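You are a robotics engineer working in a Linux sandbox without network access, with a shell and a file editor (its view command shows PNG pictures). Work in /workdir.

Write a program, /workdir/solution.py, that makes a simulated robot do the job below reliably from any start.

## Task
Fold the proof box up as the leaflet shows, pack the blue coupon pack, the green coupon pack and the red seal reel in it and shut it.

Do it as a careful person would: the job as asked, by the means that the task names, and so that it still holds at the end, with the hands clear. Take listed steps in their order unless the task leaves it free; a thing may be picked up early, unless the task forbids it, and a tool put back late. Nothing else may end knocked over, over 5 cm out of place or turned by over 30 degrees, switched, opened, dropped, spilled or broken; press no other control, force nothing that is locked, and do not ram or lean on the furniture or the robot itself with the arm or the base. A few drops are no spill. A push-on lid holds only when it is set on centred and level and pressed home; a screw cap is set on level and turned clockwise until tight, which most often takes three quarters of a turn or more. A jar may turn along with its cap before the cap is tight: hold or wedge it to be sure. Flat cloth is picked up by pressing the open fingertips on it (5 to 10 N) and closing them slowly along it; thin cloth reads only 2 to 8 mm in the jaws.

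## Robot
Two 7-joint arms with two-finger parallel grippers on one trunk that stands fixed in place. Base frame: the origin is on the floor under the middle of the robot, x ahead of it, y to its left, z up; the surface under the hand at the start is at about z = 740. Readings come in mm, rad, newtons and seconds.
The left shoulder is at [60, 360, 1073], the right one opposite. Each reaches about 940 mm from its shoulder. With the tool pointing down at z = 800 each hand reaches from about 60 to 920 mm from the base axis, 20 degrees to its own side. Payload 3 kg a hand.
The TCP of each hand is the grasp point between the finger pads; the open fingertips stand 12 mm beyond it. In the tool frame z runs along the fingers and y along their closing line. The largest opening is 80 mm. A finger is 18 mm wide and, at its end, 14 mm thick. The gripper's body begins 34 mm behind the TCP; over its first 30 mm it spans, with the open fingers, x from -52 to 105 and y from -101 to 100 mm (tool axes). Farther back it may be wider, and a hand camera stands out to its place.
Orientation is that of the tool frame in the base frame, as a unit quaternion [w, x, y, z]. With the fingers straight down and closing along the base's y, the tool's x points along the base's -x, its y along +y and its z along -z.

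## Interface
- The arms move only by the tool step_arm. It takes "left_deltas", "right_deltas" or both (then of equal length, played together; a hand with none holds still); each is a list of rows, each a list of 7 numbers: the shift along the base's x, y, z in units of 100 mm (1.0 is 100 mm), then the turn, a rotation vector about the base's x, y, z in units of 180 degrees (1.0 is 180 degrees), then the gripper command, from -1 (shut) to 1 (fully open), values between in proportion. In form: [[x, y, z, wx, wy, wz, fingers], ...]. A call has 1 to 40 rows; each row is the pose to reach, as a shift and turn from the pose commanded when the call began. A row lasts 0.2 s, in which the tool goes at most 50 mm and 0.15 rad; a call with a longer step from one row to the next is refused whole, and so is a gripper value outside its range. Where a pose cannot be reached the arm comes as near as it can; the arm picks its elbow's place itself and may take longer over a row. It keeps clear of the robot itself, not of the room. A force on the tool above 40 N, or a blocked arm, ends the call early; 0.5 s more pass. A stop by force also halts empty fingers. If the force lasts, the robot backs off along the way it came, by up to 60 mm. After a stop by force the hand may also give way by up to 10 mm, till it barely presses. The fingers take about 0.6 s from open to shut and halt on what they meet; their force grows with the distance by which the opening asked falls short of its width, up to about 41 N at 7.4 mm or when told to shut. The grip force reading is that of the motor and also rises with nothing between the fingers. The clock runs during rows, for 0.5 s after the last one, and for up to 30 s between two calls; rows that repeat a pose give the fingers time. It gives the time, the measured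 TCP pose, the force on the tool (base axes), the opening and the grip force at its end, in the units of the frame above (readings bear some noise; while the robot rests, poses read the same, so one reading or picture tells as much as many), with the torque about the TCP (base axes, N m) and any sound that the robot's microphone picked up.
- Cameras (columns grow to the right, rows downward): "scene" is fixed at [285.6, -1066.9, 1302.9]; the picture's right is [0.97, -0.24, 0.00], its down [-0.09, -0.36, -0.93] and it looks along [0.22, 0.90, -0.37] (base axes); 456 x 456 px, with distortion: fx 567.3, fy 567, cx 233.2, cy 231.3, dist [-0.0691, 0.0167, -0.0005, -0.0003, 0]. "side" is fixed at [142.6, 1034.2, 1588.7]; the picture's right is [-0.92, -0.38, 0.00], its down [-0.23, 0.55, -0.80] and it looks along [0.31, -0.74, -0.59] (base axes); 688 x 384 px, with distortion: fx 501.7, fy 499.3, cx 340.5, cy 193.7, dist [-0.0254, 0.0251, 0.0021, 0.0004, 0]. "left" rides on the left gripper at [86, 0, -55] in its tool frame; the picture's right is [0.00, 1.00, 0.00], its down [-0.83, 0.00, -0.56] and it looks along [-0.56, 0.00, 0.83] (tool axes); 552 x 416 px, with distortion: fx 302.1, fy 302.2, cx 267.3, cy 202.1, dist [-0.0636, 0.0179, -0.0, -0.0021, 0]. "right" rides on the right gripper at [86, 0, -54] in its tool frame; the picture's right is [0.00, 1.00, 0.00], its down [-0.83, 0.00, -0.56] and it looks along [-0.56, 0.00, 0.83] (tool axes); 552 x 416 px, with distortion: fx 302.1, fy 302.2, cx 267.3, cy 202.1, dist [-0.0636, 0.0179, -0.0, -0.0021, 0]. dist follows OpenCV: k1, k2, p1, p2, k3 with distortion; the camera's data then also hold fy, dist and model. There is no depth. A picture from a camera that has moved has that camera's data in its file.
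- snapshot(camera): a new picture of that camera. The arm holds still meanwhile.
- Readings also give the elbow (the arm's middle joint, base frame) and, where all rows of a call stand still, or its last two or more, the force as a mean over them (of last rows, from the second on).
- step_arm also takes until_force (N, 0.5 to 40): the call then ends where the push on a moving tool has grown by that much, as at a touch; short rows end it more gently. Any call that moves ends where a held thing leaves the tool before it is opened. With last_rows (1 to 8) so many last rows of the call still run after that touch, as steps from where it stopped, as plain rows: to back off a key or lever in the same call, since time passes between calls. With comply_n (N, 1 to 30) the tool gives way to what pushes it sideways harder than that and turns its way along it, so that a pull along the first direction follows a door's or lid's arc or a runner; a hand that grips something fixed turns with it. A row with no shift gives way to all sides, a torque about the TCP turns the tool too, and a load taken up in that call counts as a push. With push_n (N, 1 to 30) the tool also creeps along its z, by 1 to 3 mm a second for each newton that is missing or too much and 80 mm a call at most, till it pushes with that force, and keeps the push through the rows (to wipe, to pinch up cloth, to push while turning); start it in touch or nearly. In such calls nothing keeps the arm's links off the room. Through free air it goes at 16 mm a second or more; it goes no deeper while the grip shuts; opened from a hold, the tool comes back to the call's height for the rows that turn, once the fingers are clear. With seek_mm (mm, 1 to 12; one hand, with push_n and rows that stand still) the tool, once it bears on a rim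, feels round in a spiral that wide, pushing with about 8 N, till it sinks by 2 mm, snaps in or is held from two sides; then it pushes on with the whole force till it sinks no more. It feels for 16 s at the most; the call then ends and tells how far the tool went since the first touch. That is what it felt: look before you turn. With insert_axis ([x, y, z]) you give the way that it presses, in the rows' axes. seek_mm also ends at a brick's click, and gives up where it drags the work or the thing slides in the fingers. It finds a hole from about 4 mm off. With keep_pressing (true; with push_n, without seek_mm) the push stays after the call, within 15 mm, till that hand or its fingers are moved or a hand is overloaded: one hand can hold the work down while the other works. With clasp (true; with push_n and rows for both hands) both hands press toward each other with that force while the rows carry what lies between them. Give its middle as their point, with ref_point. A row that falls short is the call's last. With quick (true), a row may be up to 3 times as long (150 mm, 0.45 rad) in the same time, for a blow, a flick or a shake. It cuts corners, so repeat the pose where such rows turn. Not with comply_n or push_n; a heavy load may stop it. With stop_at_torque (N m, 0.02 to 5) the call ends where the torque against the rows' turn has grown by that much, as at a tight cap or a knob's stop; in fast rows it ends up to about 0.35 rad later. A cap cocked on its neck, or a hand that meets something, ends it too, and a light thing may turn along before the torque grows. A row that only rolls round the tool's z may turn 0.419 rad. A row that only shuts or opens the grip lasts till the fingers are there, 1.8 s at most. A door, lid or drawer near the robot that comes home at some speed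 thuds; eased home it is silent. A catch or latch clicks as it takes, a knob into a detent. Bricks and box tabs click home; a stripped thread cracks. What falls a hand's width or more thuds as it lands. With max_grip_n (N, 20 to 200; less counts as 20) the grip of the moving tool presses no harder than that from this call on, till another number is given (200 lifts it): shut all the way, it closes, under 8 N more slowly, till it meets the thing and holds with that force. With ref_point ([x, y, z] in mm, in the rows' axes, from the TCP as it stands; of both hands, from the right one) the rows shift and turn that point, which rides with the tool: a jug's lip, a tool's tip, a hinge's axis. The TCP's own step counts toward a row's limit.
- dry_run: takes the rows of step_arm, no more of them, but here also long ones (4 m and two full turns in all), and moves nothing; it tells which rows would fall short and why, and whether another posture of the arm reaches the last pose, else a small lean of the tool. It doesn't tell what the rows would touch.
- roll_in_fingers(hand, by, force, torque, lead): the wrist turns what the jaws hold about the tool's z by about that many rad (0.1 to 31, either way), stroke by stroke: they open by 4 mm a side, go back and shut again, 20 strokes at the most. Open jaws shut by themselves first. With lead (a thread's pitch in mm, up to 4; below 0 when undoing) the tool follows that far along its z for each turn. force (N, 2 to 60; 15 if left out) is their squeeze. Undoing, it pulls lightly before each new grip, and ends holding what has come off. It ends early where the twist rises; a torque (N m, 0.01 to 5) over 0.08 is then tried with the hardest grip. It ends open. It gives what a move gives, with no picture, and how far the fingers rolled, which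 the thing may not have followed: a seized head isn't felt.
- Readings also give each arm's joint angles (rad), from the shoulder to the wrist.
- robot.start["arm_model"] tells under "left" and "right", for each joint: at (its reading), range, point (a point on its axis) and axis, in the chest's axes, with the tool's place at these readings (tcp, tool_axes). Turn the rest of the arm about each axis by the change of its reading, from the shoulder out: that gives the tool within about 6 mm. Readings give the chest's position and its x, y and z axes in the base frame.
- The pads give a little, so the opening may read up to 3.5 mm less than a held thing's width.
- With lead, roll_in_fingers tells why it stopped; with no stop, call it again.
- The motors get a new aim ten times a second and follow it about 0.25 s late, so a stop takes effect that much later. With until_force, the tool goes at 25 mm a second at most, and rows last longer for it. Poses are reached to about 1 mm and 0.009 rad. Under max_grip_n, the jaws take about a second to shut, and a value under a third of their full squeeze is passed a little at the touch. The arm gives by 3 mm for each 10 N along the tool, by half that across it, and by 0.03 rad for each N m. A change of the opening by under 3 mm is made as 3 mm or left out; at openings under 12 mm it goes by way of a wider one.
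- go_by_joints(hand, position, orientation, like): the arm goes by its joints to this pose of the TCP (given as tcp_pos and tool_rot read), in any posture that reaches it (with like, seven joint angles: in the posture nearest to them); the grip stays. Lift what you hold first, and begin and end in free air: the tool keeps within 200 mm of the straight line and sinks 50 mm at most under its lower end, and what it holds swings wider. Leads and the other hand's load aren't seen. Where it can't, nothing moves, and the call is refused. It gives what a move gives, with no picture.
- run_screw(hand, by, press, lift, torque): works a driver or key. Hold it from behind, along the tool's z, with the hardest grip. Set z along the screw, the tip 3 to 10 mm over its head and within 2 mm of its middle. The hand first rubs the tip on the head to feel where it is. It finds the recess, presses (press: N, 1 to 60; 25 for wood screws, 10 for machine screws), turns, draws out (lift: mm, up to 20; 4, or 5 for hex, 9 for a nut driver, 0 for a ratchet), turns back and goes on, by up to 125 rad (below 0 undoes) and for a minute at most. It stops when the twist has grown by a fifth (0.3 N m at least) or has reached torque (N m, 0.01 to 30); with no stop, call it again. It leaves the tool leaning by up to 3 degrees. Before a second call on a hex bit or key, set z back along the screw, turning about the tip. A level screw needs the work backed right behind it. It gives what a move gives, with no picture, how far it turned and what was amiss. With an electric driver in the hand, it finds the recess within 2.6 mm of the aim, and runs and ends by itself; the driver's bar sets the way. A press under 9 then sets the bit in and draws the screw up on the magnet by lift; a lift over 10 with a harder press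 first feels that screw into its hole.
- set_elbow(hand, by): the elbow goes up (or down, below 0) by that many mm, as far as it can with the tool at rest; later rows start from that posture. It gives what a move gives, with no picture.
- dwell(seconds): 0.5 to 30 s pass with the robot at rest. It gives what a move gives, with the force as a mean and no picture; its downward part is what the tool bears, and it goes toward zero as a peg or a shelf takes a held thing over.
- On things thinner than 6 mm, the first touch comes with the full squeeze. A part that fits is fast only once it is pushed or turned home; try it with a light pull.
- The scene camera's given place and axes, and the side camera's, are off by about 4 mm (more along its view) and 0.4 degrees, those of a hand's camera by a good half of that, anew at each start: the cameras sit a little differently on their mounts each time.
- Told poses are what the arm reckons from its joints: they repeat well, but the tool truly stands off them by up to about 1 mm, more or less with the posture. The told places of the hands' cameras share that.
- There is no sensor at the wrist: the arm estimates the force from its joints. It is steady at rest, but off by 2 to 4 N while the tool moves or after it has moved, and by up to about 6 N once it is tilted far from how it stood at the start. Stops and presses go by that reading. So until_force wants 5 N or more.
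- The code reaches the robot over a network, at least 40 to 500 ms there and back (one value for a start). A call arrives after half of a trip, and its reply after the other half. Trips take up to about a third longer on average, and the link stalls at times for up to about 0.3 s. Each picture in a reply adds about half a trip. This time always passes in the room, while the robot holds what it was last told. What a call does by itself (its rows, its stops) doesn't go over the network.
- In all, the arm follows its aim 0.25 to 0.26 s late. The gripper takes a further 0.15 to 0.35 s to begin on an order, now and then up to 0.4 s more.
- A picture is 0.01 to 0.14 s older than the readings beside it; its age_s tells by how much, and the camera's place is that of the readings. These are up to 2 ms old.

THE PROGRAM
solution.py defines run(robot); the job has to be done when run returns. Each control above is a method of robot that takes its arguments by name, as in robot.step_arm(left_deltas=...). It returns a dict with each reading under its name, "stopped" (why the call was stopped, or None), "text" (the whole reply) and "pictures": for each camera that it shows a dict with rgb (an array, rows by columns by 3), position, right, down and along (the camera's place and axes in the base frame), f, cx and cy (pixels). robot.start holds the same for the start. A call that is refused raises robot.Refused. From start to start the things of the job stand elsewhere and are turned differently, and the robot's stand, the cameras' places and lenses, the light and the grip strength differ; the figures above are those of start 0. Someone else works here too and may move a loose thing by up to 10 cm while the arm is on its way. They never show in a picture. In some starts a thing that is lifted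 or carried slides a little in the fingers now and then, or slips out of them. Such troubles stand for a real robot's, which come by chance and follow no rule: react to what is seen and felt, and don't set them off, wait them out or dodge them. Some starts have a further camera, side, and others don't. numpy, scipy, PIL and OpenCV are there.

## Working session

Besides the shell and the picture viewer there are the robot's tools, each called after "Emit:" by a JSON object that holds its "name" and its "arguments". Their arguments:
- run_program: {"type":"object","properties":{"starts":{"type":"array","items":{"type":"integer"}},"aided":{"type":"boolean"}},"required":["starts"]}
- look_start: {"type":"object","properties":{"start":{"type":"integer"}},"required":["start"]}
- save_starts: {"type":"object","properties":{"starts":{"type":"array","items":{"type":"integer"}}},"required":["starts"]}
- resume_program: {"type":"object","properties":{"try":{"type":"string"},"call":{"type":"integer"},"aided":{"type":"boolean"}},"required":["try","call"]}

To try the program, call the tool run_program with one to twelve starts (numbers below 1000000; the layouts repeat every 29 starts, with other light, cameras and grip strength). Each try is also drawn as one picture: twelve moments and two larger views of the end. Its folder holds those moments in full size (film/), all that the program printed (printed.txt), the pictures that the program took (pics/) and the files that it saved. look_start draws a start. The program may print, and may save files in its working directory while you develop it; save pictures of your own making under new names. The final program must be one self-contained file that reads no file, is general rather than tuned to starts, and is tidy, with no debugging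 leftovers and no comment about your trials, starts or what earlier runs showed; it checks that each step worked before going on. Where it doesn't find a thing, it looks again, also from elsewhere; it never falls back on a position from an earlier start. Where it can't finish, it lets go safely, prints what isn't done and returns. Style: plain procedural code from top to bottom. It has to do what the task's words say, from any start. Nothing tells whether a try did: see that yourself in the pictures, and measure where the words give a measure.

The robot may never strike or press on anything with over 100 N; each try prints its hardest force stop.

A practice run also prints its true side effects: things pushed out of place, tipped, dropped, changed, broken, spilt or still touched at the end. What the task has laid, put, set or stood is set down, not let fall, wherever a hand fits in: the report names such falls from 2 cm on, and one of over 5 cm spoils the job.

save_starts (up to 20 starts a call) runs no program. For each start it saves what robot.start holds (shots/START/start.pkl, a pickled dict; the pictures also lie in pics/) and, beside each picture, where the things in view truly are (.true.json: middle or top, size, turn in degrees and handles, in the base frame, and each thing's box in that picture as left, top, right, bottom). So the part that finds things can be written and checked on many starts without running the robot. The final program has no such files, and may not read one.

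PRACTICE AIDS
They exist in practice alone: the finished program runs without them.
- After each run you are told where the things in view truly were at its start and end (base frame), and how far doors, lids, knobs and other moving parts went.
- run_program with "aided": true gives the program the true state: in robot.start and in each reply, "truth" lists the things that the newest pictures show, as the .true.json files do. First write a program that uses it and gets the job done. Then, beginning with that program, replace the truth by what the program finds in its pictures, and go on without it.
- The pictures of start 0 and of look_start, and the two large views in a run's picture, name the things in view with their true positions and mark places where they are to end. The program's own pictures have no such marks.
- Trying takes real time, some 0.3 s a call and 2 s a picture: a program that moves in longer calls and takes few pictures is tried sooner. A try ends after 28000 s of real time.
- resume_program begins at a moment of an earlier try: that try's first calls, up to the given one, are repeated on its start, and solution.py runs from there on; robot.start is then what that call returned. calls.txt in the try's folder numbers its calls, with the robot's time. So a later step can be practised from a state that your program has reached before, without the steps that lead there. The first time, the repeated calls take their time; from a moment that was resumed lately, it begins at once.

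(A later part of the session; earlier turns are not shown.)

```bash
cd /workdir && cat src/p2_vision.py
```

```text
# ---------------------------------------------------------------- the blank

CARD = 3.0


def both(outline):
    """An outline that is symmetric about the box's Y axis, from its half at X > 0."""
    return outline + [(-x, y) for x, y in reversed(outline)]


def panels_of_blank():
    """name: (parent, point on the crease, direction away from the crease, convex outline when flat)"""
    panels = {
        "bottom": (None, (0, 0), 0, both([(91.5, -86.5), (91.5, 86.5)])),
        "front wall": ("bottom", (0, -86.5), 270, both([(91.5, -134.5), (91.5, -86.5)])),
        "wall top": ("front wall", (0, -134.5), 270, both([(88, -141.3), (88, -134.5)])),
        "inner wall": ("wall top", (0, -141.3), 270, both([(85.5, -187.3), (88.3, -141.3)])),
        "back wall": ("bottom", (0, 86.5), 90, both([(91.5, 86.5), (91.5, 134.5)])),
        "lid": ("back wall", (0, 134.5), 90, both([(87, 134.5), (87, 297.7)])),
        "flap": ("lid", (0, 297.7), 90, both([(82, 297.7), (70, 336.5)])),
    }
    for name, sign in (("near", -1), ("far", 1)):
        out = 90 - 90 * sign
        half = {
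            "side": ("bottom", (91.5, 0), out, [(91.5, -83), (139.5, -83), (139.5, 83), (91.5, 83)]),
            "front ear": (name + " side", (115, -83), 270,
                          [(94, -83), (94, -143), (127, -143), (137.5, -125), (137.5, -83)]),
            "back ear": (name + " side", (115, 83), 90,
                         [(94, 83), (94, 137.3), (127, 137.3), (137.5, 121), (137.5, 83)]),
            "wing": ("lid", (87, 0), out,
                     [(87, 138), (102, 147), (115, 161.5), (124, 179), (127, 192), (127, 275), (87, 290.5)]),
            "tab": ("inner wall", (0, -186.5), 270, [(31, -186.5), (34, -190.3), (66, -190.3), (69, -186.5)]),
        }
        for part, (parent, (x, y), away, outline) in half.items():
            panels[f"{name} {part}"] = (parent, (sign * x, y), away, [(sign * u, v) for u, v in outline])
    return panels


PANELS = panels_of_blank()
PRISMS = {name: np.array([(x, y, z) for z in (0, CARD) for x, y in panel[3]], float) for name, panel in PANELS.items()}


def fold_up(box, angles):
    """For each panel the rotation and shift from the flat blank to where it is in the work frame."""
    placed = {"bottom": (turn(UP, box[2]), np.array([box[0], box[1], 0.0]))}
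    for name, (parent, (x, y), away, _) in PANELS.items():
        if parent:
            rotation, shift = placed[parent]
            crease = np.array([x, y, CARD / 2])
            bent = rotation @ turn(toward(away - 90), angles[name]) if angles[name] else rotation
            placed[name] = (bent, shift + rotation @ crease - bent @ crease)
    return placed


# ---------------------------------------------------------------- pictures

def view_from(shot, camera, hand_pose):
    view = SimpleNamespace(camera=camera, rgb=np.asarray(shot["rgb"], np.float32),
                           position=(np.array(shot["position"]) - UP * TABLE_Z) * S.mirror,
                           axes=np.array([shot["right"], shot["down"], shot["along"]]) * S.mirror,
                           focal=np.array([shot["f"], shot.get("fy", shot["f"])]),
                           centre=np.array([shot["cx"], shot["cy"]]), lens=shot.get("dist", [0] * 5))
    position, axes, width = hand_pose
    view.clear = np.ones(view.rgb.shape[:2], np.uint8)
    for sign in (-1, 1):
        finger = [(x, sign * (width / 2 + y), z) for x, y, z in
                  ((10, -1, 12), (10, 15, 12), (-10, -1, 12), (-10, -1, -8), (-18, 8, -36), (12, 16, -8), (12, 38, -30))]
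        corners = pixels(view, position + np.array(finger) @ axes.T)
        cv2.fillConvexPoly(view.clear, cv2.convexHull(np.int32(corners)), 0)
    view.clear = cv2.erode(view.clear, np.ones((15, 15), np.uint8))
    return view


def look(hand):
    camera = arm(hand)
    view = view_from(S.robot.snapshot(camera=camera)["pictures"][camera], camera, (*measured(hand), opening(hand)))
    if camera not in S.grey:
        S.grey[camera] = commonest_tint(view)
    return coloured(view)


def commonest_tint(view):
    """The tint of the bare table, which is grey, in this camera."""
    rgb = cv2.blur(view.rgb, (5, 5))[view.clear > 0] + 2
    tints = np.log(rgb[:, [0, 2]] / rgb[:, [1]])
    counts = np.histogram2d(*tints.T, bins=61, range=[[-0.305, 0.305]] * 2)[0]
    red, blue = np.unravel_index(cv2.GaussianBlur(counts, (0, 0), 1.5).argmax(), counts.shape)
    return np.exp(np.array([red - 30, 0, blue - 30], np.float32) / 100)


def coloured(view):
    """Adds the colours as logarithms, free of the camera's tint, and how far each pixel is brown card."""
    view.log = np.log(cv2.GaussianBlur(view.rgb, (0, 0), 0.7) / S.grey[view.camera] + 2)
    red, green, blue = np.moveaxis(view.log, -1, 0)
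    view.card = np.clip((red - blue - 0.12) / 0.3, 0, 1) * (red - green < 0.55)
    return view


def pinhole(view, points, mount=None):
    """Where points of the work frame fall in the camera, at unit depth."""
    mount = S.mount[view.camera] if mount is None else mount
    seen = (np.asarray(points, float) - view.position) @ view.axes.T
    seen = seen + mount[:3] + np.cross(np.radians(mount[3:]), seen)
    return seen[..., :2] / np.maximum(seen[..., 2:], 1.0)


def through_lens(view, flat):
    k1, k2, p1, p2, k3 = view.lens
    x, y = np.moveaxis(np.clip(flat, -1.5, 1.5), -1, 0)
    r2 = x * x + y * y
    gain = 1 + k1 * r2 + k2 * r2 ** 2 + k3 * r2 ** 3
    bent = [x * gain + 2 * p1 * x * y + p2 * (r2 + 2 * x * x), y * gain + p1 * (r2 + 2 * y * y) + 2 * p2 * x * y]
    return np.stack(bent, -1) * view.focal + view.centre


def pixels(view, points):
    return through_lens(view, pinhole(view, points))


def sample(image, at):
    at = np.float32(at)
    return cv2.remap(image, at[..., 0], at[..., 1], cv2.INTER_LINEAR)


def grid(xs, ys, z):
    return np.stack(np.broadcast_arrays(xs[:, None], ys[None, :], z), -1)


def from_above(views, points, layer):
    """The mean of a layer of the views at a grid of points; NaN where none of them sees the point."""
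    total, count = 0.0, 0.0
    for view in views:
        at = pixels(view, points)
        seen = sample(np.float32(view.clear), at) > 0.99
        total = total + sample(np.float32(layer(view)), at) * seen
        count = count + seen
    return np.where(count > 0, total / np.maximum(count, 1), np.nan)


# ---------------------------------------------------------------- finding the box

def search_box(views, angles):
    """The box's rough pose anywhere on the table, by matching its outline seen from above."""
    cell, half = 5.0, 75
    xs, ys = np.arange(100, 1000, cell), np.arange(-800, 800, cell)
    card = from_above(views, grid(xs, ys, CARD), lambda view: view.card)
    card = np.pad(np.float32(np.nan_to_num(2 * card - 1)), half)
    best = (-np.inf, None)
    for yaw in range(-180, 180, 3):
        shape = np.zeros((2 * half + 1,) * 2, np.float32)
        for name, (rotation, _shift) in fold_up((0, 0, yaw), angles).items():
            corners = (PRISMS[name] @ rotation.T + _shift)[:, [1, 0]] / cell + half
            cv2.fillConvexPoly(shape, cv2.convexHull(np.int32(corners * 16)), 1, shift=4)
        rim = cv2.dilate(shape, np.ones((9, 9), np.uint8)) - shape
        pattern = shape / shape.sum() - rim / rim.sum()
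        _, score, _, (j, i) = cv2.minMaxLoc(cv2.matchTemplate(card, pattern, cv2.TM_CCORR))
        best = max(best, (score, np.array([xs[i], ys[j], yaw], float)), key=lambda found: found[0])
    return best[1] if best[0] > 1.0 else None


def outline_of(view, placed):
    """The panels' outlines in the camera, and the mask that they fill at `scale` pixels a unit."""
    scale, middle = 300, 400
    mask, hulls = np.zeros((2 * middle, 2 * middle), np.uint8), {}
    for name, (rotation, shift) in placed.items():
        flat = np.clip(pinhole(view, PRISMS[name] @ rotation.T + shift), -20, 20)
        order = cv2.convexHull(np.float32(flat), returnPoints=False).ravel()
        hulls[name] = (order, flat)
        cv2.fillConvexPoly(mask, np.int32((flat[order] * scale + middle) * 16), 1, shift=4)
    return hulls, lambda flat: sample(mask, flat * scale + middle)


def edges_seen(view, placed, reach):
    """Points on the box's outline, each with the card's edge found within `reach` pixels of it."""
    hulls, covered = outline_of(view, placed)
    names, points, normals = [], [], []
    for name, (order, flat) in hulls.items():
        for a, b in zip(order, np.roll(order, -1)):
            along = flat[b] - flat[a]
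            count = min(int(np.linalg.norm(along) * view.focal[0] / 6), 60)
            for t in (np.arange(count) + 0.5) / max(count, 1):
                names.append(name)
                points.append(PRISMS[name][a] * (1 - t) + PRISMS[name][b] * t)
                normals.append(np.array([along[1], -along[0]]) / np.linalg.norm(along))
    names, points, normals = np.array(names), np.array(points), np.array(normals)
    flat = pinhole(view, place_points(names, points, placed))
    offsets = np.arange(-reach - 4, reach + 4.1, 0.5)
    lines = flat[:, None] + normals[:, None] * offsets[:, None] / view.focal[0]
    at = through_lens(view, lines)
    close = abs(offsets) <= 5
    usable = ~covered(lines)[:, (offsets >= 2) & close].any(1) & sample(view.clear, at)[:, close].all(1)
    card = sample(view.card, at)
    kernel = np.concatenate([np.ones(8), [0], -np.ones(8)]) / 8
    drop = np.lib.stride_tricks.sliding_window_view(card, 17, axis=1) @ kernel
    peak = (drop - 0.15 * abs(offsets[8:-8]) / reach).argmax(1)
    rows = np.arange(len(peak))
    window = card[rows[:, None], peak[:, None] + np.arange(17)]
    found = usable & (drop[rows, peak] > 0.55) & (peak > 0) & (peak < drop.shape[1] - 1)
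    offset = offsets[peak] - 0.25 + 0.5 * window.sum(1)
    target = flat + normals * offset[:, None] / view.focal[0]
    return SimpleNamespace(view=view, names=names[found], points=points[found], normals=normals[found],
                           target=target[found], expected=usable.sum())


def place_points(names, points, placed):
    result = np.empty_like(points)
    for name in np.unique(names):
        rotation, shift = placed[name]
        result[names == name] = points[names == name] @ rotation.T + shift
    return result


def misses(edges, placed, mount=None):
    flat = pinhole(edges.view, place_points(edges.names, edges.points, placed), mount)
    return ((flat - edges.target) * edges.normals).sum(1) * edges.view.focal[0]


def fit_box(views, box, angles, loose=(), calibrate=False):
    """Fits the box's pose and its `loose` creases to the views, and if asked the cameras' mounts.

    Gives the pose, the angles and the share of the outline that was found where it should be.
    """
    cameras = sorted({view.camera for view in views}) if calibrate else []
    guess = np.concatenate([box, [angles[name] for name in loose], np.zeros(6 * len(cameras))])
    spread = np.array([100, 100, 100] + [6] * len(loose) + [0.5, 0.5, 0.7, 0.05, 0.05, 0.05] * len(cameras))

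    def unpack(values):
        mounts = dict(zip(cameras, values[3 + len(loose):].reshape(-1, 6)))
        return values[:3], {**angles, **dict(zip(loose, values[3:]))}, mounts

    def residuals(values, softness):
        pose, bends, mounts = unpack(values)
        placed = fold_up(pose, bends)
        errors = np.concatenate([misses(edges, placed, mounts.get(edges.view.camera)) for edges in found])
        errors = np.sign(errors) * softness * np.sqrt(np.log1p((errors / softness) ** 2))
        return np.concatenate([errors, (values - guess) / spread])

    values = guess
    for reach in (22, 10, 4):
        placed = fold_up(*unpack(values)[:2])
        found = [edges_seen(view, placed, reach) for view in views]
        if sum(len(edges.names) for edges in found) < 30:
            return box, angles, 0.0
        values = least_squares(residuals, values, args=(reach / 4,), x_scale=np.minimum(spread, 1), max_nfev=12).x
        S.mount.update(unpack(values)[2])
    pose, bends, _ = unpack(values)
    good = sum((abs(misses(edges, fold_up(pose, bends))) < 2).sum() for edges in found)
    return pose, bends, good / sum(edges.expected for edges in found)


def likeliest_angle(views, name, choices):
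    """Of several angles for one crease, the one whose outline agrees best with the views."""
    across = np.stack(np.meshgrid(np.arange(-1, 1, 0.008), np.arange(-0.7, 0.7, 0.008)), -1)
    scores = np.zeros(len(choices))
    for view in views:
        at = through_lens(view, across)
        evidence = (2 * sample(view.card, at) - 1) * sample(view.clear, at)
        for i, angle in enumerate(choices):
            covered = outline_of(view, fold_up(S.box, {**S.angles, name: angle}))[1]
            scores[i] += (evidence * covered(across)).sum()
    return float(choices[np.argmax(scores - 2 * abs(np.asarray(choices) - S.angles[name]) / 10)])


# ---------------------------------------------------------------- finding the other things

ITEMS = {"blue coupon pack": SimpleNamespace(channel=2, width=48, radius=54, seat=(25, 41)),
         "green coupon pack": SimpleNamespace(channel=1, width=48, radius=54, seat=(25, -26)),
         "red seal reel": SimpleNamespace(channel=0, width=52, radius=27, seat=(-52, 0))}
ITEM_HEIGHT = 21.5
CELL = 4.0
XS, YS = np.arange(160, 960, CELL), np.arange(-760, 760, CELL)


def colour_of(view, name):
    """How far each pixel has the item's colour, from 0 to 1."""
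    red, green, blue = np.moveaxis(view.log, -1, 0)
    lead = (red - green - 0.2, np.minimum(green - red, 3 * (green - blue)), np.minimum(blue - red, 2 * (blue - green)))
    return np.clip((lead[ITEMS[name].channel] - 0.15) / 0.3, 0, 1)


def warmth(view):
    return view.log[..., 0] - view.log[..., 2]


def search_item(views, name):
    """The item's rough place: a patch of its colour and size that is not part of something larger."""
    points = grid(XS, YS, ITEM_HEIGHT)
    maps = np.nan_to_num([from_above([view], points, lambda v: colour_of(v, name)) for view in views])
    grey = abs(from_above(views, points, warmth)) < 0.1
    joined = cv2.morphologyEx(np.uint8(maps.max(0) > 0.6), cv2.MORPH_CLOSE, np.ones((5, 5), np.uint8))
    count, labels, stats, _ = cv2.connectedComponentsWithStats(joined)
    best = (0, None)
    for label in range(1, count):
        area = stats[label, cv2.CC_STAT_AREA] * CELL ** 2
        if 400 < area < 6500:
            weight = maps.sum(0) * (labels == label)
            middle = (points[..., :2] * weight[..., None]).sum((0, 1)) / weight.sum()
            ring = abs(np.linalg.norm(points[..., :2] - middle, axis=-1) - 75) < 15
            surround = max(grey[ring].mean(), float(np.all(abs(to_box([*middle, 0])[:2] - (0, 110)) < (130, 230))))
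            best = max(best, (surround * min(area, 1500), middle), key=lambda found: found[0])
    return best[1] if best[0] > 200 else None


def table_edge(views):
    """How far ahead the table begins: where the picture brightens along its whole width."""
    light = from_above(views, grid(XS[XS < 560], YS[abs(YS) < 480], 0), lambda view: view.log[..., 1])
    light = np.nan_to_num(light[4:] - light[:-4])
    step = np.median(light, axis=1)
    peaks = [i for i in range(1, len(step) - 1) if step[i] > max(0.1, 0.2 * step.max()) and step[i] >= step[i - 1:i + 2].max()]
    if not peaks:
        raise Trouble("the table's edge was not found")
    return XS[peaks[-1] + 2]


def footprint(box, x_half, y_from, y_to):
    """Each cell's distance from a rectangle in the box frame."""
    x, y, _ = np.moveaxis(to_box(grid(XS, YS, 0), box), -1, 0)
    return np.hypot(np.maximum(abs(x) - x_half, 0), np.maximum(np.maximum(y_from - y, y - y_to), 0))


def distance_from(place):
    return np.linalg.norm(grid(XS, YS, 0)[..., :2] - place, axis=-1)


def clutter(views):
    """The cells of the table that are taken up by things that have no part in the job."""
    taken = ~(abs(from_above(views, grid(XS, YS, 0), warmth)) < 0.1)
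    taken &= (footprint(S.box, 140, -191, 337) > 10) & (XS[:, None] > S.edge + 10)
    for name, place in S.places.items():
        taken &= distance_from(place) > ITEMS[name].radius + 25
    return cv2.morphologyEx(np.uint8(taken), cv2.MORPH_OPEN, np.ones((5, 5), np.uint8)) > 0
```

```bash
cd /workdir && sed -n 1,290p src/p3_steps.py
```

```text
# ---------------------------------------------------------------- looking

def look_with_both(left_pose, right_pose):
    move({LEFT: [left_pose] * 2, RIGHT: [right_pose] * 2})
    raise_elbows()
    return [look(LEFT), look(RIGHT)]


def survey():
    """Pictures of the whole table from high up."""
    views = []
    for x, y, height, lean in ((400, 360, 430, 5), (440, 150, 430, 5), (400, 230, 450, 28)):
        views += look_with_both(viewpoint((x, y, height), 180, lean), viewpoint((x, -y, height), 180, lean))
    return views


def find_box_anew():
    views = survey()
    box = search_box(views, S.angles)
    if box is None:
        raise Trouble("the box was not found")
    S.box = fit_box(views, box, S.angles)[0]
    return views


def lift_hands():
    """Takes both hands straight up, clear of the box."""
    ways = {hand: [shifted(hand, UP * max(0, 130 - tip(hand)[2]))] for hand in (LEFT, RIGHT)}
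    if min(tip(hand)[2] for hand in ways) < 125:
        move(ways)


def overlook():
    lift_hands()
    x, y, _ = from_box((0, 85, 0))
    return look_with_both(viewpoint((x - 55, y + 130, 310), 180, 15), viewpoint((x - 55, y - 130, 310), 180, 15))


def locate(*changed):
    """Looks at the box and updates its pose and its creases, of which those named may have changed a lot."""
    for again in (False, True):
        if again:
            find_box_anew()
        views = overlook()
        for name in changed:
            S.angles[name] = likeliest_angle(views, name, range(0, 106, 7))
        loose = [name for name in PANELS if (S.angles[name] or name in changed) and name not in S.fixed]
        box, angles, share = fit_box(views, S.box, S.angles, loose)
        if share > 0.7:
            S.box, S.angles = box, angles
            return views
    raise Trouble("the box does not look as it should")


def calibrate_cameras():
    """Finds how the cameras sit on the hands, from views of the flat blank from several sides."""
    views = overlook()
    for height in (270, 150):
        views += look_with_both(viewpoint(from_box((0, 350, height)), 90, 0), viewpoint(from_box((0, -200, height)), 270, 0))
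    box, _, share = fit_box(views, S.box, S.angles, calibrate=True)
    if share < 0.85:
        raise Trouble("the views of the blank do not agree")
    S.box = box


def find_item_anew(name):
    lift_hands()
    place = search_item(survey(), name)
    if place is None:
        raise Trouble(f"the {name} was not found")
    S.places[name] = place


def sight_item(view, name):
    """The item's middle and the direction of its length, from a view from straight above; or None."""
    span = np.arange(-130, 130, 1.0)
    points = grid(span + S.places[name][0], span + S.places[name][1], ITEM_HEIGHT)
    colour = np.nan_to_num(from_above([view], points, lambda v: colour_of(v, name)))
    patch = cv2.morphologyEx(np.uint8(colour > 0.5), cv2.MORPH_CLOSE, np.ones((5, 5), np.uint8))
    patch = cv2.morphologyEx(patch, cv2.MORPH_OPEN, np.ones((7, 7), np.uint8))
    contours = cv2.findContours(patch, cv2.RETR_EXTERNAL, cv2.CHAIN_APPROX_NONE)[0]
    contours = [contour for contour in contours if 700 < cv2.contourArea(cv2.convexHull(contour)) < 4000]
    if not contours:
        return None
    (j, i), (along, across), angle = cv2.minAreaRect(max(contours, key=cv2.contourArea))
    return points[0, 0, :2] + (i, j), 90 - angle - (90 if along > across else 0)


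# ---------------------------------------------------------------- handling the items

def hand_for(name):
    return LEFT if S.places[name][1] > 0 else RIGHT


def stand_by(hand):
    """Takes a hand out of the other one's way."""
    side = 1 if hand == LEFT else -1
    go(hand, on_table((430, side * 420, 250), tool(180), 80))


def sight_closely(hand, name):
    """Looks at the item from above until the camera is right over it."""
    for _ in range(4):
        go(hand, *[viewpoint((*S.places[name], 210), 180, 34)] * 2)
        found = sight_item(look(hand), name)
        if found is None:
            find_item_anew(name)
            continue
        off = np.linalg.norm(found[0] - S.places[name])
        S.places[name] = found[0]
        if off < 10:
            return found[1]
    raise Trouble(f"the {name} was not seen properly")


def pick(name):
    """Grips the item and gives the hand that holds it."""
    hand, item = hand_for(name), ITEMS[name]
    lift_hands()
    stand_by(RIGHT if hand == LEFT else LEFT)
    length_along = sight_closely(hand, name)
    least = 65 if hand == LEFT else 115
    axes = tool(180 if "reel" in name else (length_along - least) % 180 + least)

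    def over(height, width):
        return on_table((*S.places[name], height), axes, width)

    go(hand, over(90, 70), over(45, 70), over(45, 70))
    look(hand)
    go(hand, over(6, 70), step=12)
    go(hand, *[over(6, 0)] * 4, max_grip_n=25)
    if abs(opening(hand) - item.width + 1) > 4:
        raise Trouble(f"the {name} is not in the fingers")
    return hand


def set_down(hand, name, place, axes, floor, carry):
    """Carries the held item with its underside `carry` above the table and sets it down."""
    go(hand, shifted(hand, UP * carry), step=25)
    go(hand, *[on_table((*place, carry + 6), axes, 0)] * 2, step=30)
    S.places[name] = np.array(place)
    if opening(hand) < ITEMS[name].width - 6:
        raise Trouble(f"the {name} slipped out")
    go(hand, on_table((*place, floor + 20), axes, 0), step=15)
    touch(hand, on_table((*place, floor + 4), axes, 0), step=2)
    grip(hand, ITEMS[name].width + 7, max_grip_n=200)
    go(hand, shifted(hand, UP * 110), step=25)


def pack(name):
    locate()
    hand = pick(name)
    seat = from_box((*ITEMS[name].seat, 0))[:2]
    set_down(hand, name, seat, tool(180 + S.box[2]), CARD, 62)


# ---------------------------------------------------------------- laying the blank out

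WORK_Y = -114


def work_pose():
    """Where the blank is to lie: square to the robot, with room for the hands on both long sides."""
    beyond = S.clutter[:, (YS > WORK_Y - 130) & (YS < WORK_Y + 340)].any(1) & (XS > S.edge + 150)
    farthest = XS[beyond].min(initial=900) - 200
    return np.array([max(min(max(500, S.edge + 155), farthest, 570), S.edge + 110), WORK_Y, 0])


def room_around_work():
    """Each cell's distance from all that the blank and the hands will pass over."""
    way = [footprint(S.box + (S.goal - S.box) * t, 145, -195, 340) for t in np.linspace(0, 1, 9)]
    return np.min(way + [footprint(S.goal, 165, -235, 365)], axis=0)


def in_the_way(name):
    return room_around_work().flat[distance_from(S.places[name]).argmin()] < ITEMS[name].radius


def park(name):
    """Sets an item aside at the nearest free place."""
    radius, place = ITEMS[name].radius, S.places[name]
    free = cv2.distanceTransform(np.uint8(~S.clutter), cv2.DIST_L2, 5) * CELL > radius + 25
    free &= (room_around_work() > radius + 20) & (YS * place[1] > 0) & (abs(YS) < 560)
    free &= ((XS > max(S.edge + radius + 15, 300)) & (XS < 760))[:, None]
    for other in ITEMS.keys() - {name}:
        free &= distance_from(S.places[other]) > ITEMS[other].radius + 62
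    if not free.any():
        raise Trouble(f"there is no free place for the {name}")
    i, j = np.unravel_index(np.where(free, distance_from(place), np.inf).argmin(), free.shape)
    hand = pick(name)
    set_down(hand, name, (XS[i], YS[j]), S.aim[hand][1], 0, 28)


def lies_well():
    return np.all(abs(S.box - S.goal) < (7, 20, 3))


def slide_box():
    """Slides the box to its place with a fingertip of each hand pressed lightly on it."""
    spots = np.array([(x, y, CARD) for y in range(-150, 281, 20) for x in (0, -50, 50)], float)
    if S.angles["near side"] or S.angles["far side"]:
        spots = spots[(spots[:, 0] == 0) & (spots[:, 1] > -15)]
    x, y, _ = from_box(spots).T
    spots = spots[(x > max(S.edge + 30, 300)) & (np.hypot(x - 60, abs(y) - 360) < 740)]
    pairs = [(abs(b[1] - a[1] - 360) + abs(a[1] + b[1] - 140) / 4 + abs(a[0]) + abs(b[0]), tuple(a), tuple(b))
             for a in spots for b in spots if from_box(b)[1] - from_box(a)[1] > 130 and b[1] - a[1] > 255]
    if not pairs:
        raise Trouble("the box is out of reach")
    spots = dict(zip((RIGHT, LEFT), min(pairs)[1:]))

    def over(hand, box, height):
        return on_table(from_box((*spots[hand][:2], height), box), tool(180), 0)

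    move({hand: [over(hand, S.box, 130), over(hand, S.box, 16)] for hand in spots})
    move({hand: [over(hand, S.box, 7)] for hand in spots}, step=4)
    heights = {}
    for hand in spots:
        if not touch(hand, over(hand, S.box, -3)):
            raise Trouble("the box was not felt")
        heights[hand] = tip(hand)[2] - 2.5
    move({hand: [over(hand, S.box, heights[hand])] * 2 for hand in spots}, step=1.5)
    way = [S.box + (S.goal - S.box) * t for t in np.linspace(0, 1, 7)[1:]]
    move({hand: [over(hand, box, heights[hand]) for box in way] for hand in spots}, step=5)
    S.box = S.goal.copy()
    move({hand: [shifted(hand, UP * 12)] for hand in spots}, step=6)
    locate()


# ---------------------------------------------------------------- folding

def hold(hand, x, y, heading, lean_to, lean, width=80, top=CARD):
    """Pins the box to the table with the fingertips."""
    axes = tool(heading, lean_to, lean)
    at = (9 * np.round(toward(heading) @ toward(lean_to)), 0, 12)
    go(hand, on_box((x, y, top + 77), axes, width, at), on_box((x, y, top + 11), axes, width, at))
    go(hand, on_box((x, y, top + 4), axes, width, at), step=4)
    if not touch(hand, on_box((x, y, top - 6), axes, width, at)):
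        raise Trouble("the box was not felt")
    press(hand)


def pry(hand, holder, hinge, out, length, heading, push=10, width=46, gap=7):
    """Gets a finger under the edge of a panel that lies flat on the table.

    One finger pushes against the edge and lifts it by friction; the hand then rolls and turns so
    that the other finger takes over lower down. Gives a function for that finger's poses:
    out from the hinge, up, how far the hand has come square again (0 to 1), and its lean.
    """
    normal, along = toward(out), toward(out + 90)
    upright = tool(heading, out, 0.5)
    half, lift, spring = width / 2 + 14, 7.5, push / 1.8
    first = (-9 * np.sign(toward(heading) @ normal), half * np.sign(upright[:, 1] @ along), 12)
    second = (first[0], -first[1], 12)
    skew, drop = np.degrees(2.5 / half), lift - 1.2

    def pose(finger, radius, height, yaw, roll, lean=0):
        axes = turn(along, lean) @ turn(normal, np.degrees(roll / (2 * half))) @ turn(UP, yaw) @ upright
        point = (*hinge, 0) + normal * radius + UP * height + along * (half if finger is first else -half)
        return on_box(point, axes, width, finger)

    def lifting(radius, height, roll=-1):
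        return pose(first, radius, height, skew, roll)

    go(hand, lifting(length + gap, 45), lifting(length + gap, 12))
    go(hand, lifting(length + gap, 4), step=4)
    if not touch(hand, lifting(length + gap, -5)):
        raise Trouble("the table was not felt")
    floor = tip(hand, first)[2] + 0.4
    go(hand, lifting(length + gap - 1, floor))
    idle = force(hand)
    press(holder)
    radius = length - 3
    for tries_left in (3, 2, 1, 0):
        go(hand, lifting(radius, floor), step=2)
        missing = push - (force(hand) - idle) @ turn(UP, S.box[2]) @ normal
        if missing < 1.5 or not tries_left:
            break
        radius -= min(3.5, missing / 1.8)
    slack = radius + spring - length
    for height in (2, 4.5, lift):
        radius = slack + np.sqrt((length - spring) ** 2 - (0.85 * height) ** 2)
        go(hand, lifting(radius, floor + height, height - 1.2), step=2)
    go(hand, pose(first, radius, floor + lift, skew / 2, drop), pose(first, radius, floor + lift, 0, drop))
    go(hand, pose(second, radius, floor + 1.2, -skew / 2, drop), pose(second, radius, floor + 1.2, -skew, drop))

    def under(outward, height, square, lean):
        rest = 1 - square
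        return pose(second, outward + (slack - spring) * rest, floor + height, -skew * rest, drop * rest, lean)
```

```bash
cd /workdir && sed -n 290,560p src/p3_steps.py
```

```text
        return pose(second, outward + (slack - spring) * rest, floor + height, -skew * rest, drop * rest, lean)

    return under


def raising(under, length, angle, lean=0):
    """The pose of a finger that bears a pried panel at this angle."""
    cos, sin = cos_sin(angle)
    square = np.clip((angle - 25) / 45, 0, 1)
    overlap = 5.3 + 4.2 * square
    back_cos, back_sin = cos_sin(max(angle, 90 - lean))
    return under(length * cos + 1.5 * sin - overlap * back_cos,
                 length * sin - overlap * back_sin + 1.5 * max(0, -cos), square, lean)


def fold(hand, holder, hinge, out, length, heading, most, lean=28, seconds=6):
    """Folds a flat panel up and on to the angle `most`, from which it springs back to stand."""
    under = pry(hand, holder, hinge, out, length, heading)
    for angle in np.degrees(6.5 / length) + np.array([4, 9, 15, 22]):
        go(hand, raising(under, length, angle), step=3)
    angles = [40, 48, 56, 64, 72, 81, 90, *np.linspace(100, most, 9)]
    way = [raising(under, length, angle, np.interp(angle, [32, 64, 90, 130], [0, 0.65, 0.85, 1]) * lean) for angle in angles]
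    go(hand, *way, step=8)
    wait(seconds)
    go(hand, *way[-2:5:-1], under(length * 0.6, length * 0.8, 1, 20), under(length * 0.6 + 15, 80, 1, 20), step=12)
    let_up(holder)


def fold_lengthwise(name, x, y, length, most, seconds):
    """Folds a side or a wing; the hands stand one behind the other and lean apart."""
    sign = 1 if name.startswith("far") else -1
    far = LEFT if from_box((0, y, 0))[1] > 0 else RIGHT
    near = RIGHT if far == LEFT else LEFT
    hand, holder = (far, near) if sign > 0 else (near, far)
    out = 90 - 90 * sign
    aside = {LEFT: 130, RIGHT: -130}
    ready = {hand: (sign * (x + length + 5), 60, tool(180, out, 12)), holder: (-sign * 50, 80, tool(180, out + 180, 20))}
    move({h: [on_box((at, y + aside[h], 130), axes, 60), on_box((at, y + aside[h] / 2, 80), axes, 60), on_box((at, y, z), axes, 60)]
          for h, (at, z, axes) in ready.items()})
    hold(holder, -sign * 40, y, 180, out + 180, 20)
    fold(hand, holder, (sign * x, y), out, length, 180, most, seconds=seconds)
    move({h: [shifted(h, UP * (85 - tip(h)[2])), shifted(h, (0, aside[h], 130 - tip(h)[2]))] for h in aside})
    locate(name)


def fold_side(name):
    fold_lengthwise(name, 91.5, 0, 48, 154, 10)


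def fold_wing(name):
    fold_lengthwise(name, 87, 228, 40, 158, 6)


def turn_ear_in(sign_x, sign_y):
    """Pushes an ear in with the shut fingers, then squeezes it against its side so that it stays."""
    most = 152 if sign_y > 0 else 143

    def pose(inward, onward, width, height=32):
        return on_box((sign_x * (91.5 - inward), sign_y * (83 + onward), height), tool(270), width)

    def face(angle, radius):
        cos, sin = cos_sin(angle)
        return radius * sin - 1.5 * cos, radius * cos + 1.5 * sin + 9

    go(RIGHT, pose(-38, 42, 0, 90), pose(-38, 42, 0, 54))
    go(RIGHT, pose(-38, 42, 0), step=12)
    way = [pose(-27, 42, 0)] + [pose(face(angle, 34)[0] - 14, face(angle, 34)[1], 0) for angle in range(0, 91, 15)]
    way += [pose(15, 10.5, 70)] + [pose(10, 10.5, 70)] * 4
    for angle, radius, gap in ((100, 43, 25), (110, 41, 18), (120, 39, 12), (128, 38, 8), (136, 38, 5),
                               (143, 38, 3), (min(149, most), 38, 2), (most, 38, 1.5)):
        inward, onward = face(angle, radius)
        middle, width = (inward - gap) / 2, inward + gap
        way.append(pose(middle, onward, width))
    go(RIGHT, *way, way[-1], way[-1])
    wait(3)
    go(RIGHT, *[pose(middle, onward, width + 12)] * 2,
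       *[pose(middle + 20 * t, onward, width + 12 + (68 - width) * t) for t in (0.25, 0.5, 0.75, 1, 1, 1)])
    go(RIGHT, shifted(RIGHT, UP * 58))


EARS = {"near back ear": (-1, 1), "far back ear": (1, 1), "far front ear": (1, -1), "near front ear": (-1, -1)}


def ears_out():
    return [name for name in EARS if S.angles[name] < 50]


def fold_ears():
    move({LEFT: [on_box((0, 285, 130), tool(90, 90, 20), 80)], RIGHT: [on_box((-60, -30, 130), tool(270), 0)]})
    hold(LEFT, 0, 280, 90, 90, 20)
    ears = ears_out()
    for name in ears:
        turn_ear_in(*EARS[name])
        S.angles[name] = 90
    let_up(LEFT)
    views = locate()
    for name in ears:
        S.angles[name] = likeliest_angle(views, name, (0, 15, 90))
    S.fixed.update(EARS)


def raise_front():
    """Lifts the front wall and what hangs on it off the table."""
    move({LEFT: [on_box((0, 100, 130), tool(180), 0)], RIGHT: [on_box((0, -210, 130), tool(270), 80)]})
    hold(LEFT, 0, 30, 180, 90, 8, width=0)
    under = pry(RIGHT, LEFT, (0, -86.5), 270, 103.8, 270, push=8, width=80)
    for angle in (5.5, 8, 12, 17):
        go(RIGHT, raising(under, 103.8, angle), step=3)
    go(RIGHT, *[raising(under, 103.8 - angle / 15, angle) for angle in range(24, 61, 6)], step=8)
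    go(RIGHT, shifted(RIGHT, (0, -64, 5)), step=10)
    let_up(LEFT)
    locate("front wall")


def roll_front():
    """Stands the front wall up, turns its top over the ears and latches the inner wall's tabs."""
    move({LEFT: [on_box((0, 215, 130), tool(90, 90, 20), 80)], RIGHT: [on_box((0, -220, 130), tool(180), 0)]})
    hold(LEFT, 0, 200, 90, 90, 20)

    def pose(y, height, width, lean=0):
        return on_box((0, y, height), tool(180, 270, lean), width, (0, width / 2, 12))

    def face(angle, radius):
        cos, sin = cos_sin(angle)
        cos_half, sin_half = cos_sin(angle / 2)
        return -86.5 + 6.8 * sin_half + radius * sin - 1.5 * cos, 49.5 + 6.8 * cos_half + radius * cos + 1.5 * sin

    go(RIGHT, pose(-220, 110, 0, 15), pose(-220, 25, 0, 15))
    go(RIGHT, pose(-215, 10, 0, 15), step=8)
    way = []
    for angle in range(10, 91, 8):
        cos, sin = cos_sin(angle)
        way.append(pose(-100.5 - 100 * cos - 1.5 * sin, max(10, 100 * sin - 13), 0, 15 * min(1, (90 - angle) / 30)))
    go(RIGHT, *way)
    way = [face(angle, 32 + angle / 8) for angle in range(10, 91, 10)]
    go(RIGHT, *[pose(y - 14, height, 0) for y, height in way])
    go(RIGHT, *[pose(*face(90, 31), width) for width in (15, 30, 45, 56, 56, 56, 56)])
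    way = []
    for angle, gap, radius in ((100, 16, 32), (110, 12, 33), (120, 8, 34), (130, 5, 35),
                               (140, 3, 37), (148, 2, 39), (154, 2, 41), (158, 2, 42)):
        y, height = face(angle, radius)
        way.append(pose(y, height, y + 88 + gap))
    for _ in range(8):
        if not go(RIGHT, *way, until_force=16, step=4):
            break
        passed = sum(position[2] > measured(RIGHT)[0][2] for position, _, _ in way)
        way = way[max(0, passed - 1):]
        go(RIGHT, shifted(RIGHT, UP * 3))
    y, width = tip(RIGHT)[1], S.aim[RIGHT][2]
    S.clicks = 0
    go(RIGHT, *[on_box((0, y + (-83 - y) * t, 10), tool(180), width * (1 - t) + 6 * t) for t in (0.25, 0.5, 0.75, 1)],
       *[on_box((0, -83, 10), tool(180), 0)] * 2)
    grip(RIGHT, 30)
    rise(RIGHT, 75)
    grip(RIGHT, 0)
    for x in (0, -45, 45):
        if S.clicks < 2:
            go(RIGHT, on_box((x, -82, 65), tool(180), 0))
            touch(RIGHT, on_box((x, -82, 42), tool(180), 0), push=28)
            go(RIGHT, shifted(RIGHT, UP * 15))
    S.latched = S.clicks >= 2
    let_up(LEFT)
    S.angles.update({"front wall": 90, "wall top": 90, "inner wall": 90})
    S.fixed.update(("wall top", "inner wall"))
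    locate("front wall")
    if S.latched:
        S.angles["front wall"] = 90
        S.fixed.add("front wall")


def hold_tray():
    move({LEFT: [on_box((0, 340, 130), tool(90), 46)], RIGHT: [on_box((0, -85, 130), tool(270, 270, 40), 80)]})
    hold(RIGHT, 0, -85, 270, 270, 40, top=51)


def bearing(under, length, angle, overlap):
    """The pose of the finger that bears the lid at this angle, `overlap` in from the lid's end."""
    wall_cos, wall_sin = cos_sin(np.interp(angle, [0, 30, 90, 130, 180], [0, 18, 64, 88, 90]))
    cos, sin = cos_sin(angle)
    lean = np.interp(angle, [2, 8, 14, 20, 90, 130, 150, 180], [0, 10, 30, 45, 45, 30, 15, 8])
    back_cos, back_sin = cos_sin(max(angle, 90 - lean))
    return under(48 * wall_cos + length * cos + 1.5 * sin - overlap * back_cos,
                 1 + 48 * wall_sin + length * sin - 1.5 * cos - overlap * back_sin,
                 np.clip((angle - 18) / 12, 0, 1), lean)


def start_lid(length, gap):
    """Gets the fingers under the lid's end and raises it a little. Gives a function for their poses."""
    def under(outward, height, _square, lean):
        return on_box((0, 86.5 + outward, height), tool(90, 90, lean), 46, (-9, 0, 12))

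    wall, lid = np.radians([S.angles["back wall"], S.angles["lid"]])
    if 48 * np.sin(wall) + length * np.sin(wall + lid) > 12:
        go(LEFT, under(length + 80, 80, 1, 25), under(length + 80, 15, 1, 25))
        go(LEFT, under(length + 70, 3, 1, 25), under(length + 43, 3, 1, 25), step=8)
        go(LEFT, *[bearing(under, length, angle, 18) for angle in (14, 17, 20, 25, 30)], step=10)
    else:
        under = pry(LEFT, RIGHT, (0, 86.5), 90, 48 + length, 90, push=6.5, gap=gap)
        for angle in (4, 7, 10):
            go(LEFT, bearing(under, length, angle, 5.5), step=5)
        go(LEFT, *[bearing(under, length, angle, 5.5) for angle in (12, 14, 17, 20)],
           bearing(under, length, 25, 12), bearing(under, length, 30, 18), step=10)
    return lambda angle, overlap: bearing(under, length, angle, overlap)


def fold_back_wall():
    """Stands the back wall up, then lays the lid back so that its wings and flap can be folded on the table."""
    hold_tray()
    bear = start_lid(202, 7)
    way = [bear(angle, 22) for angle in range(40, 121, 10)]
    go(LEFT, *way, step=25)
    _peek(RIGHT)
    go(LEFT, *way[::-1], on_box((0, 360, 130), tool(90, 90, 30), 46), step=30)
    go(LEFT, on_box((0, 360, 275), tool(90), 80), on_box((0, 110, 275), tool(90), 80))
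    way = [cos_sin(angle) * np.array(190 + angle / 3) + (86.5, 3) for angle in range(85, 9, -15)]
    go(LEFT, *[on_box((0, y, height), tool(90), 80) for y, height in way], on_box((0, 275, 12), tool(90), 80), step=25)
    touch(LEFT, on_box((0, 275, -3), tool(90), 80), push=10)
    wait(4)
    rise(LEFT, 60)
    let_up(RIGHT, -6)
    S.angles.update({"back wall": 2, "lid": 4})
    S.wall_folded = True
    locate()


def fold_flap():
    """The flap is left a little open, so that it springs against the front wall and keeps the lid shut."""
    move({LEFT: [on_box((0, 355, 130), tool(90), 46)], RIGHT: [on_box((0, 170, 130), tool(270, 270, 15), 80)]})
    hold(RIGHT, 0, 200, 270, 270, 15)
    fold(LEFT, RIGHT, (0, 297.7), 90, 38.8, 90, 120, lean=22)
    locate("flap")


def shut():
    hold_tray()
    bear = start_lid(164, 28)

    def swing(*angles, **options):
        go(LEFT, *[bear(angle, np.interp(angle, [60, 135], [18, 105])) for angle in angles], **options)

    def before_flap(y, height):
        return on_box((0, y, height), tool(270, 270, 40), 80, (-9, 0, 12))

    swing(*range(40, 131, 10), step=25)
    let_up(RIGHT, -6)
    go(RIGHT, before_flap(-125, 72))
    swing(140, 150, 158, 164, step=6)
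    _peek(RIGHT)
    go(RIGHT, before_flap(-100, 68), before_flap(-74, 68), step=4)
    _peek(RIGHT)
    swing(173, step=2)
    go(RIGHT, before_flap(-125, 72))
    _peek(RIGHT)
    swing(180, step=2, until_force=20)
    touch(LEFT, shifted(LEFT, -UP * 12), push=20)
    wait(10)
    let_up(LEFT)
    S.angles.update({"back wall": 90, "lid": 90, "flap": 90, "near wing": 90, "far wing": 90})
    S.fixed.update(("flap", "near wing", "far wing"))
    locate()
```

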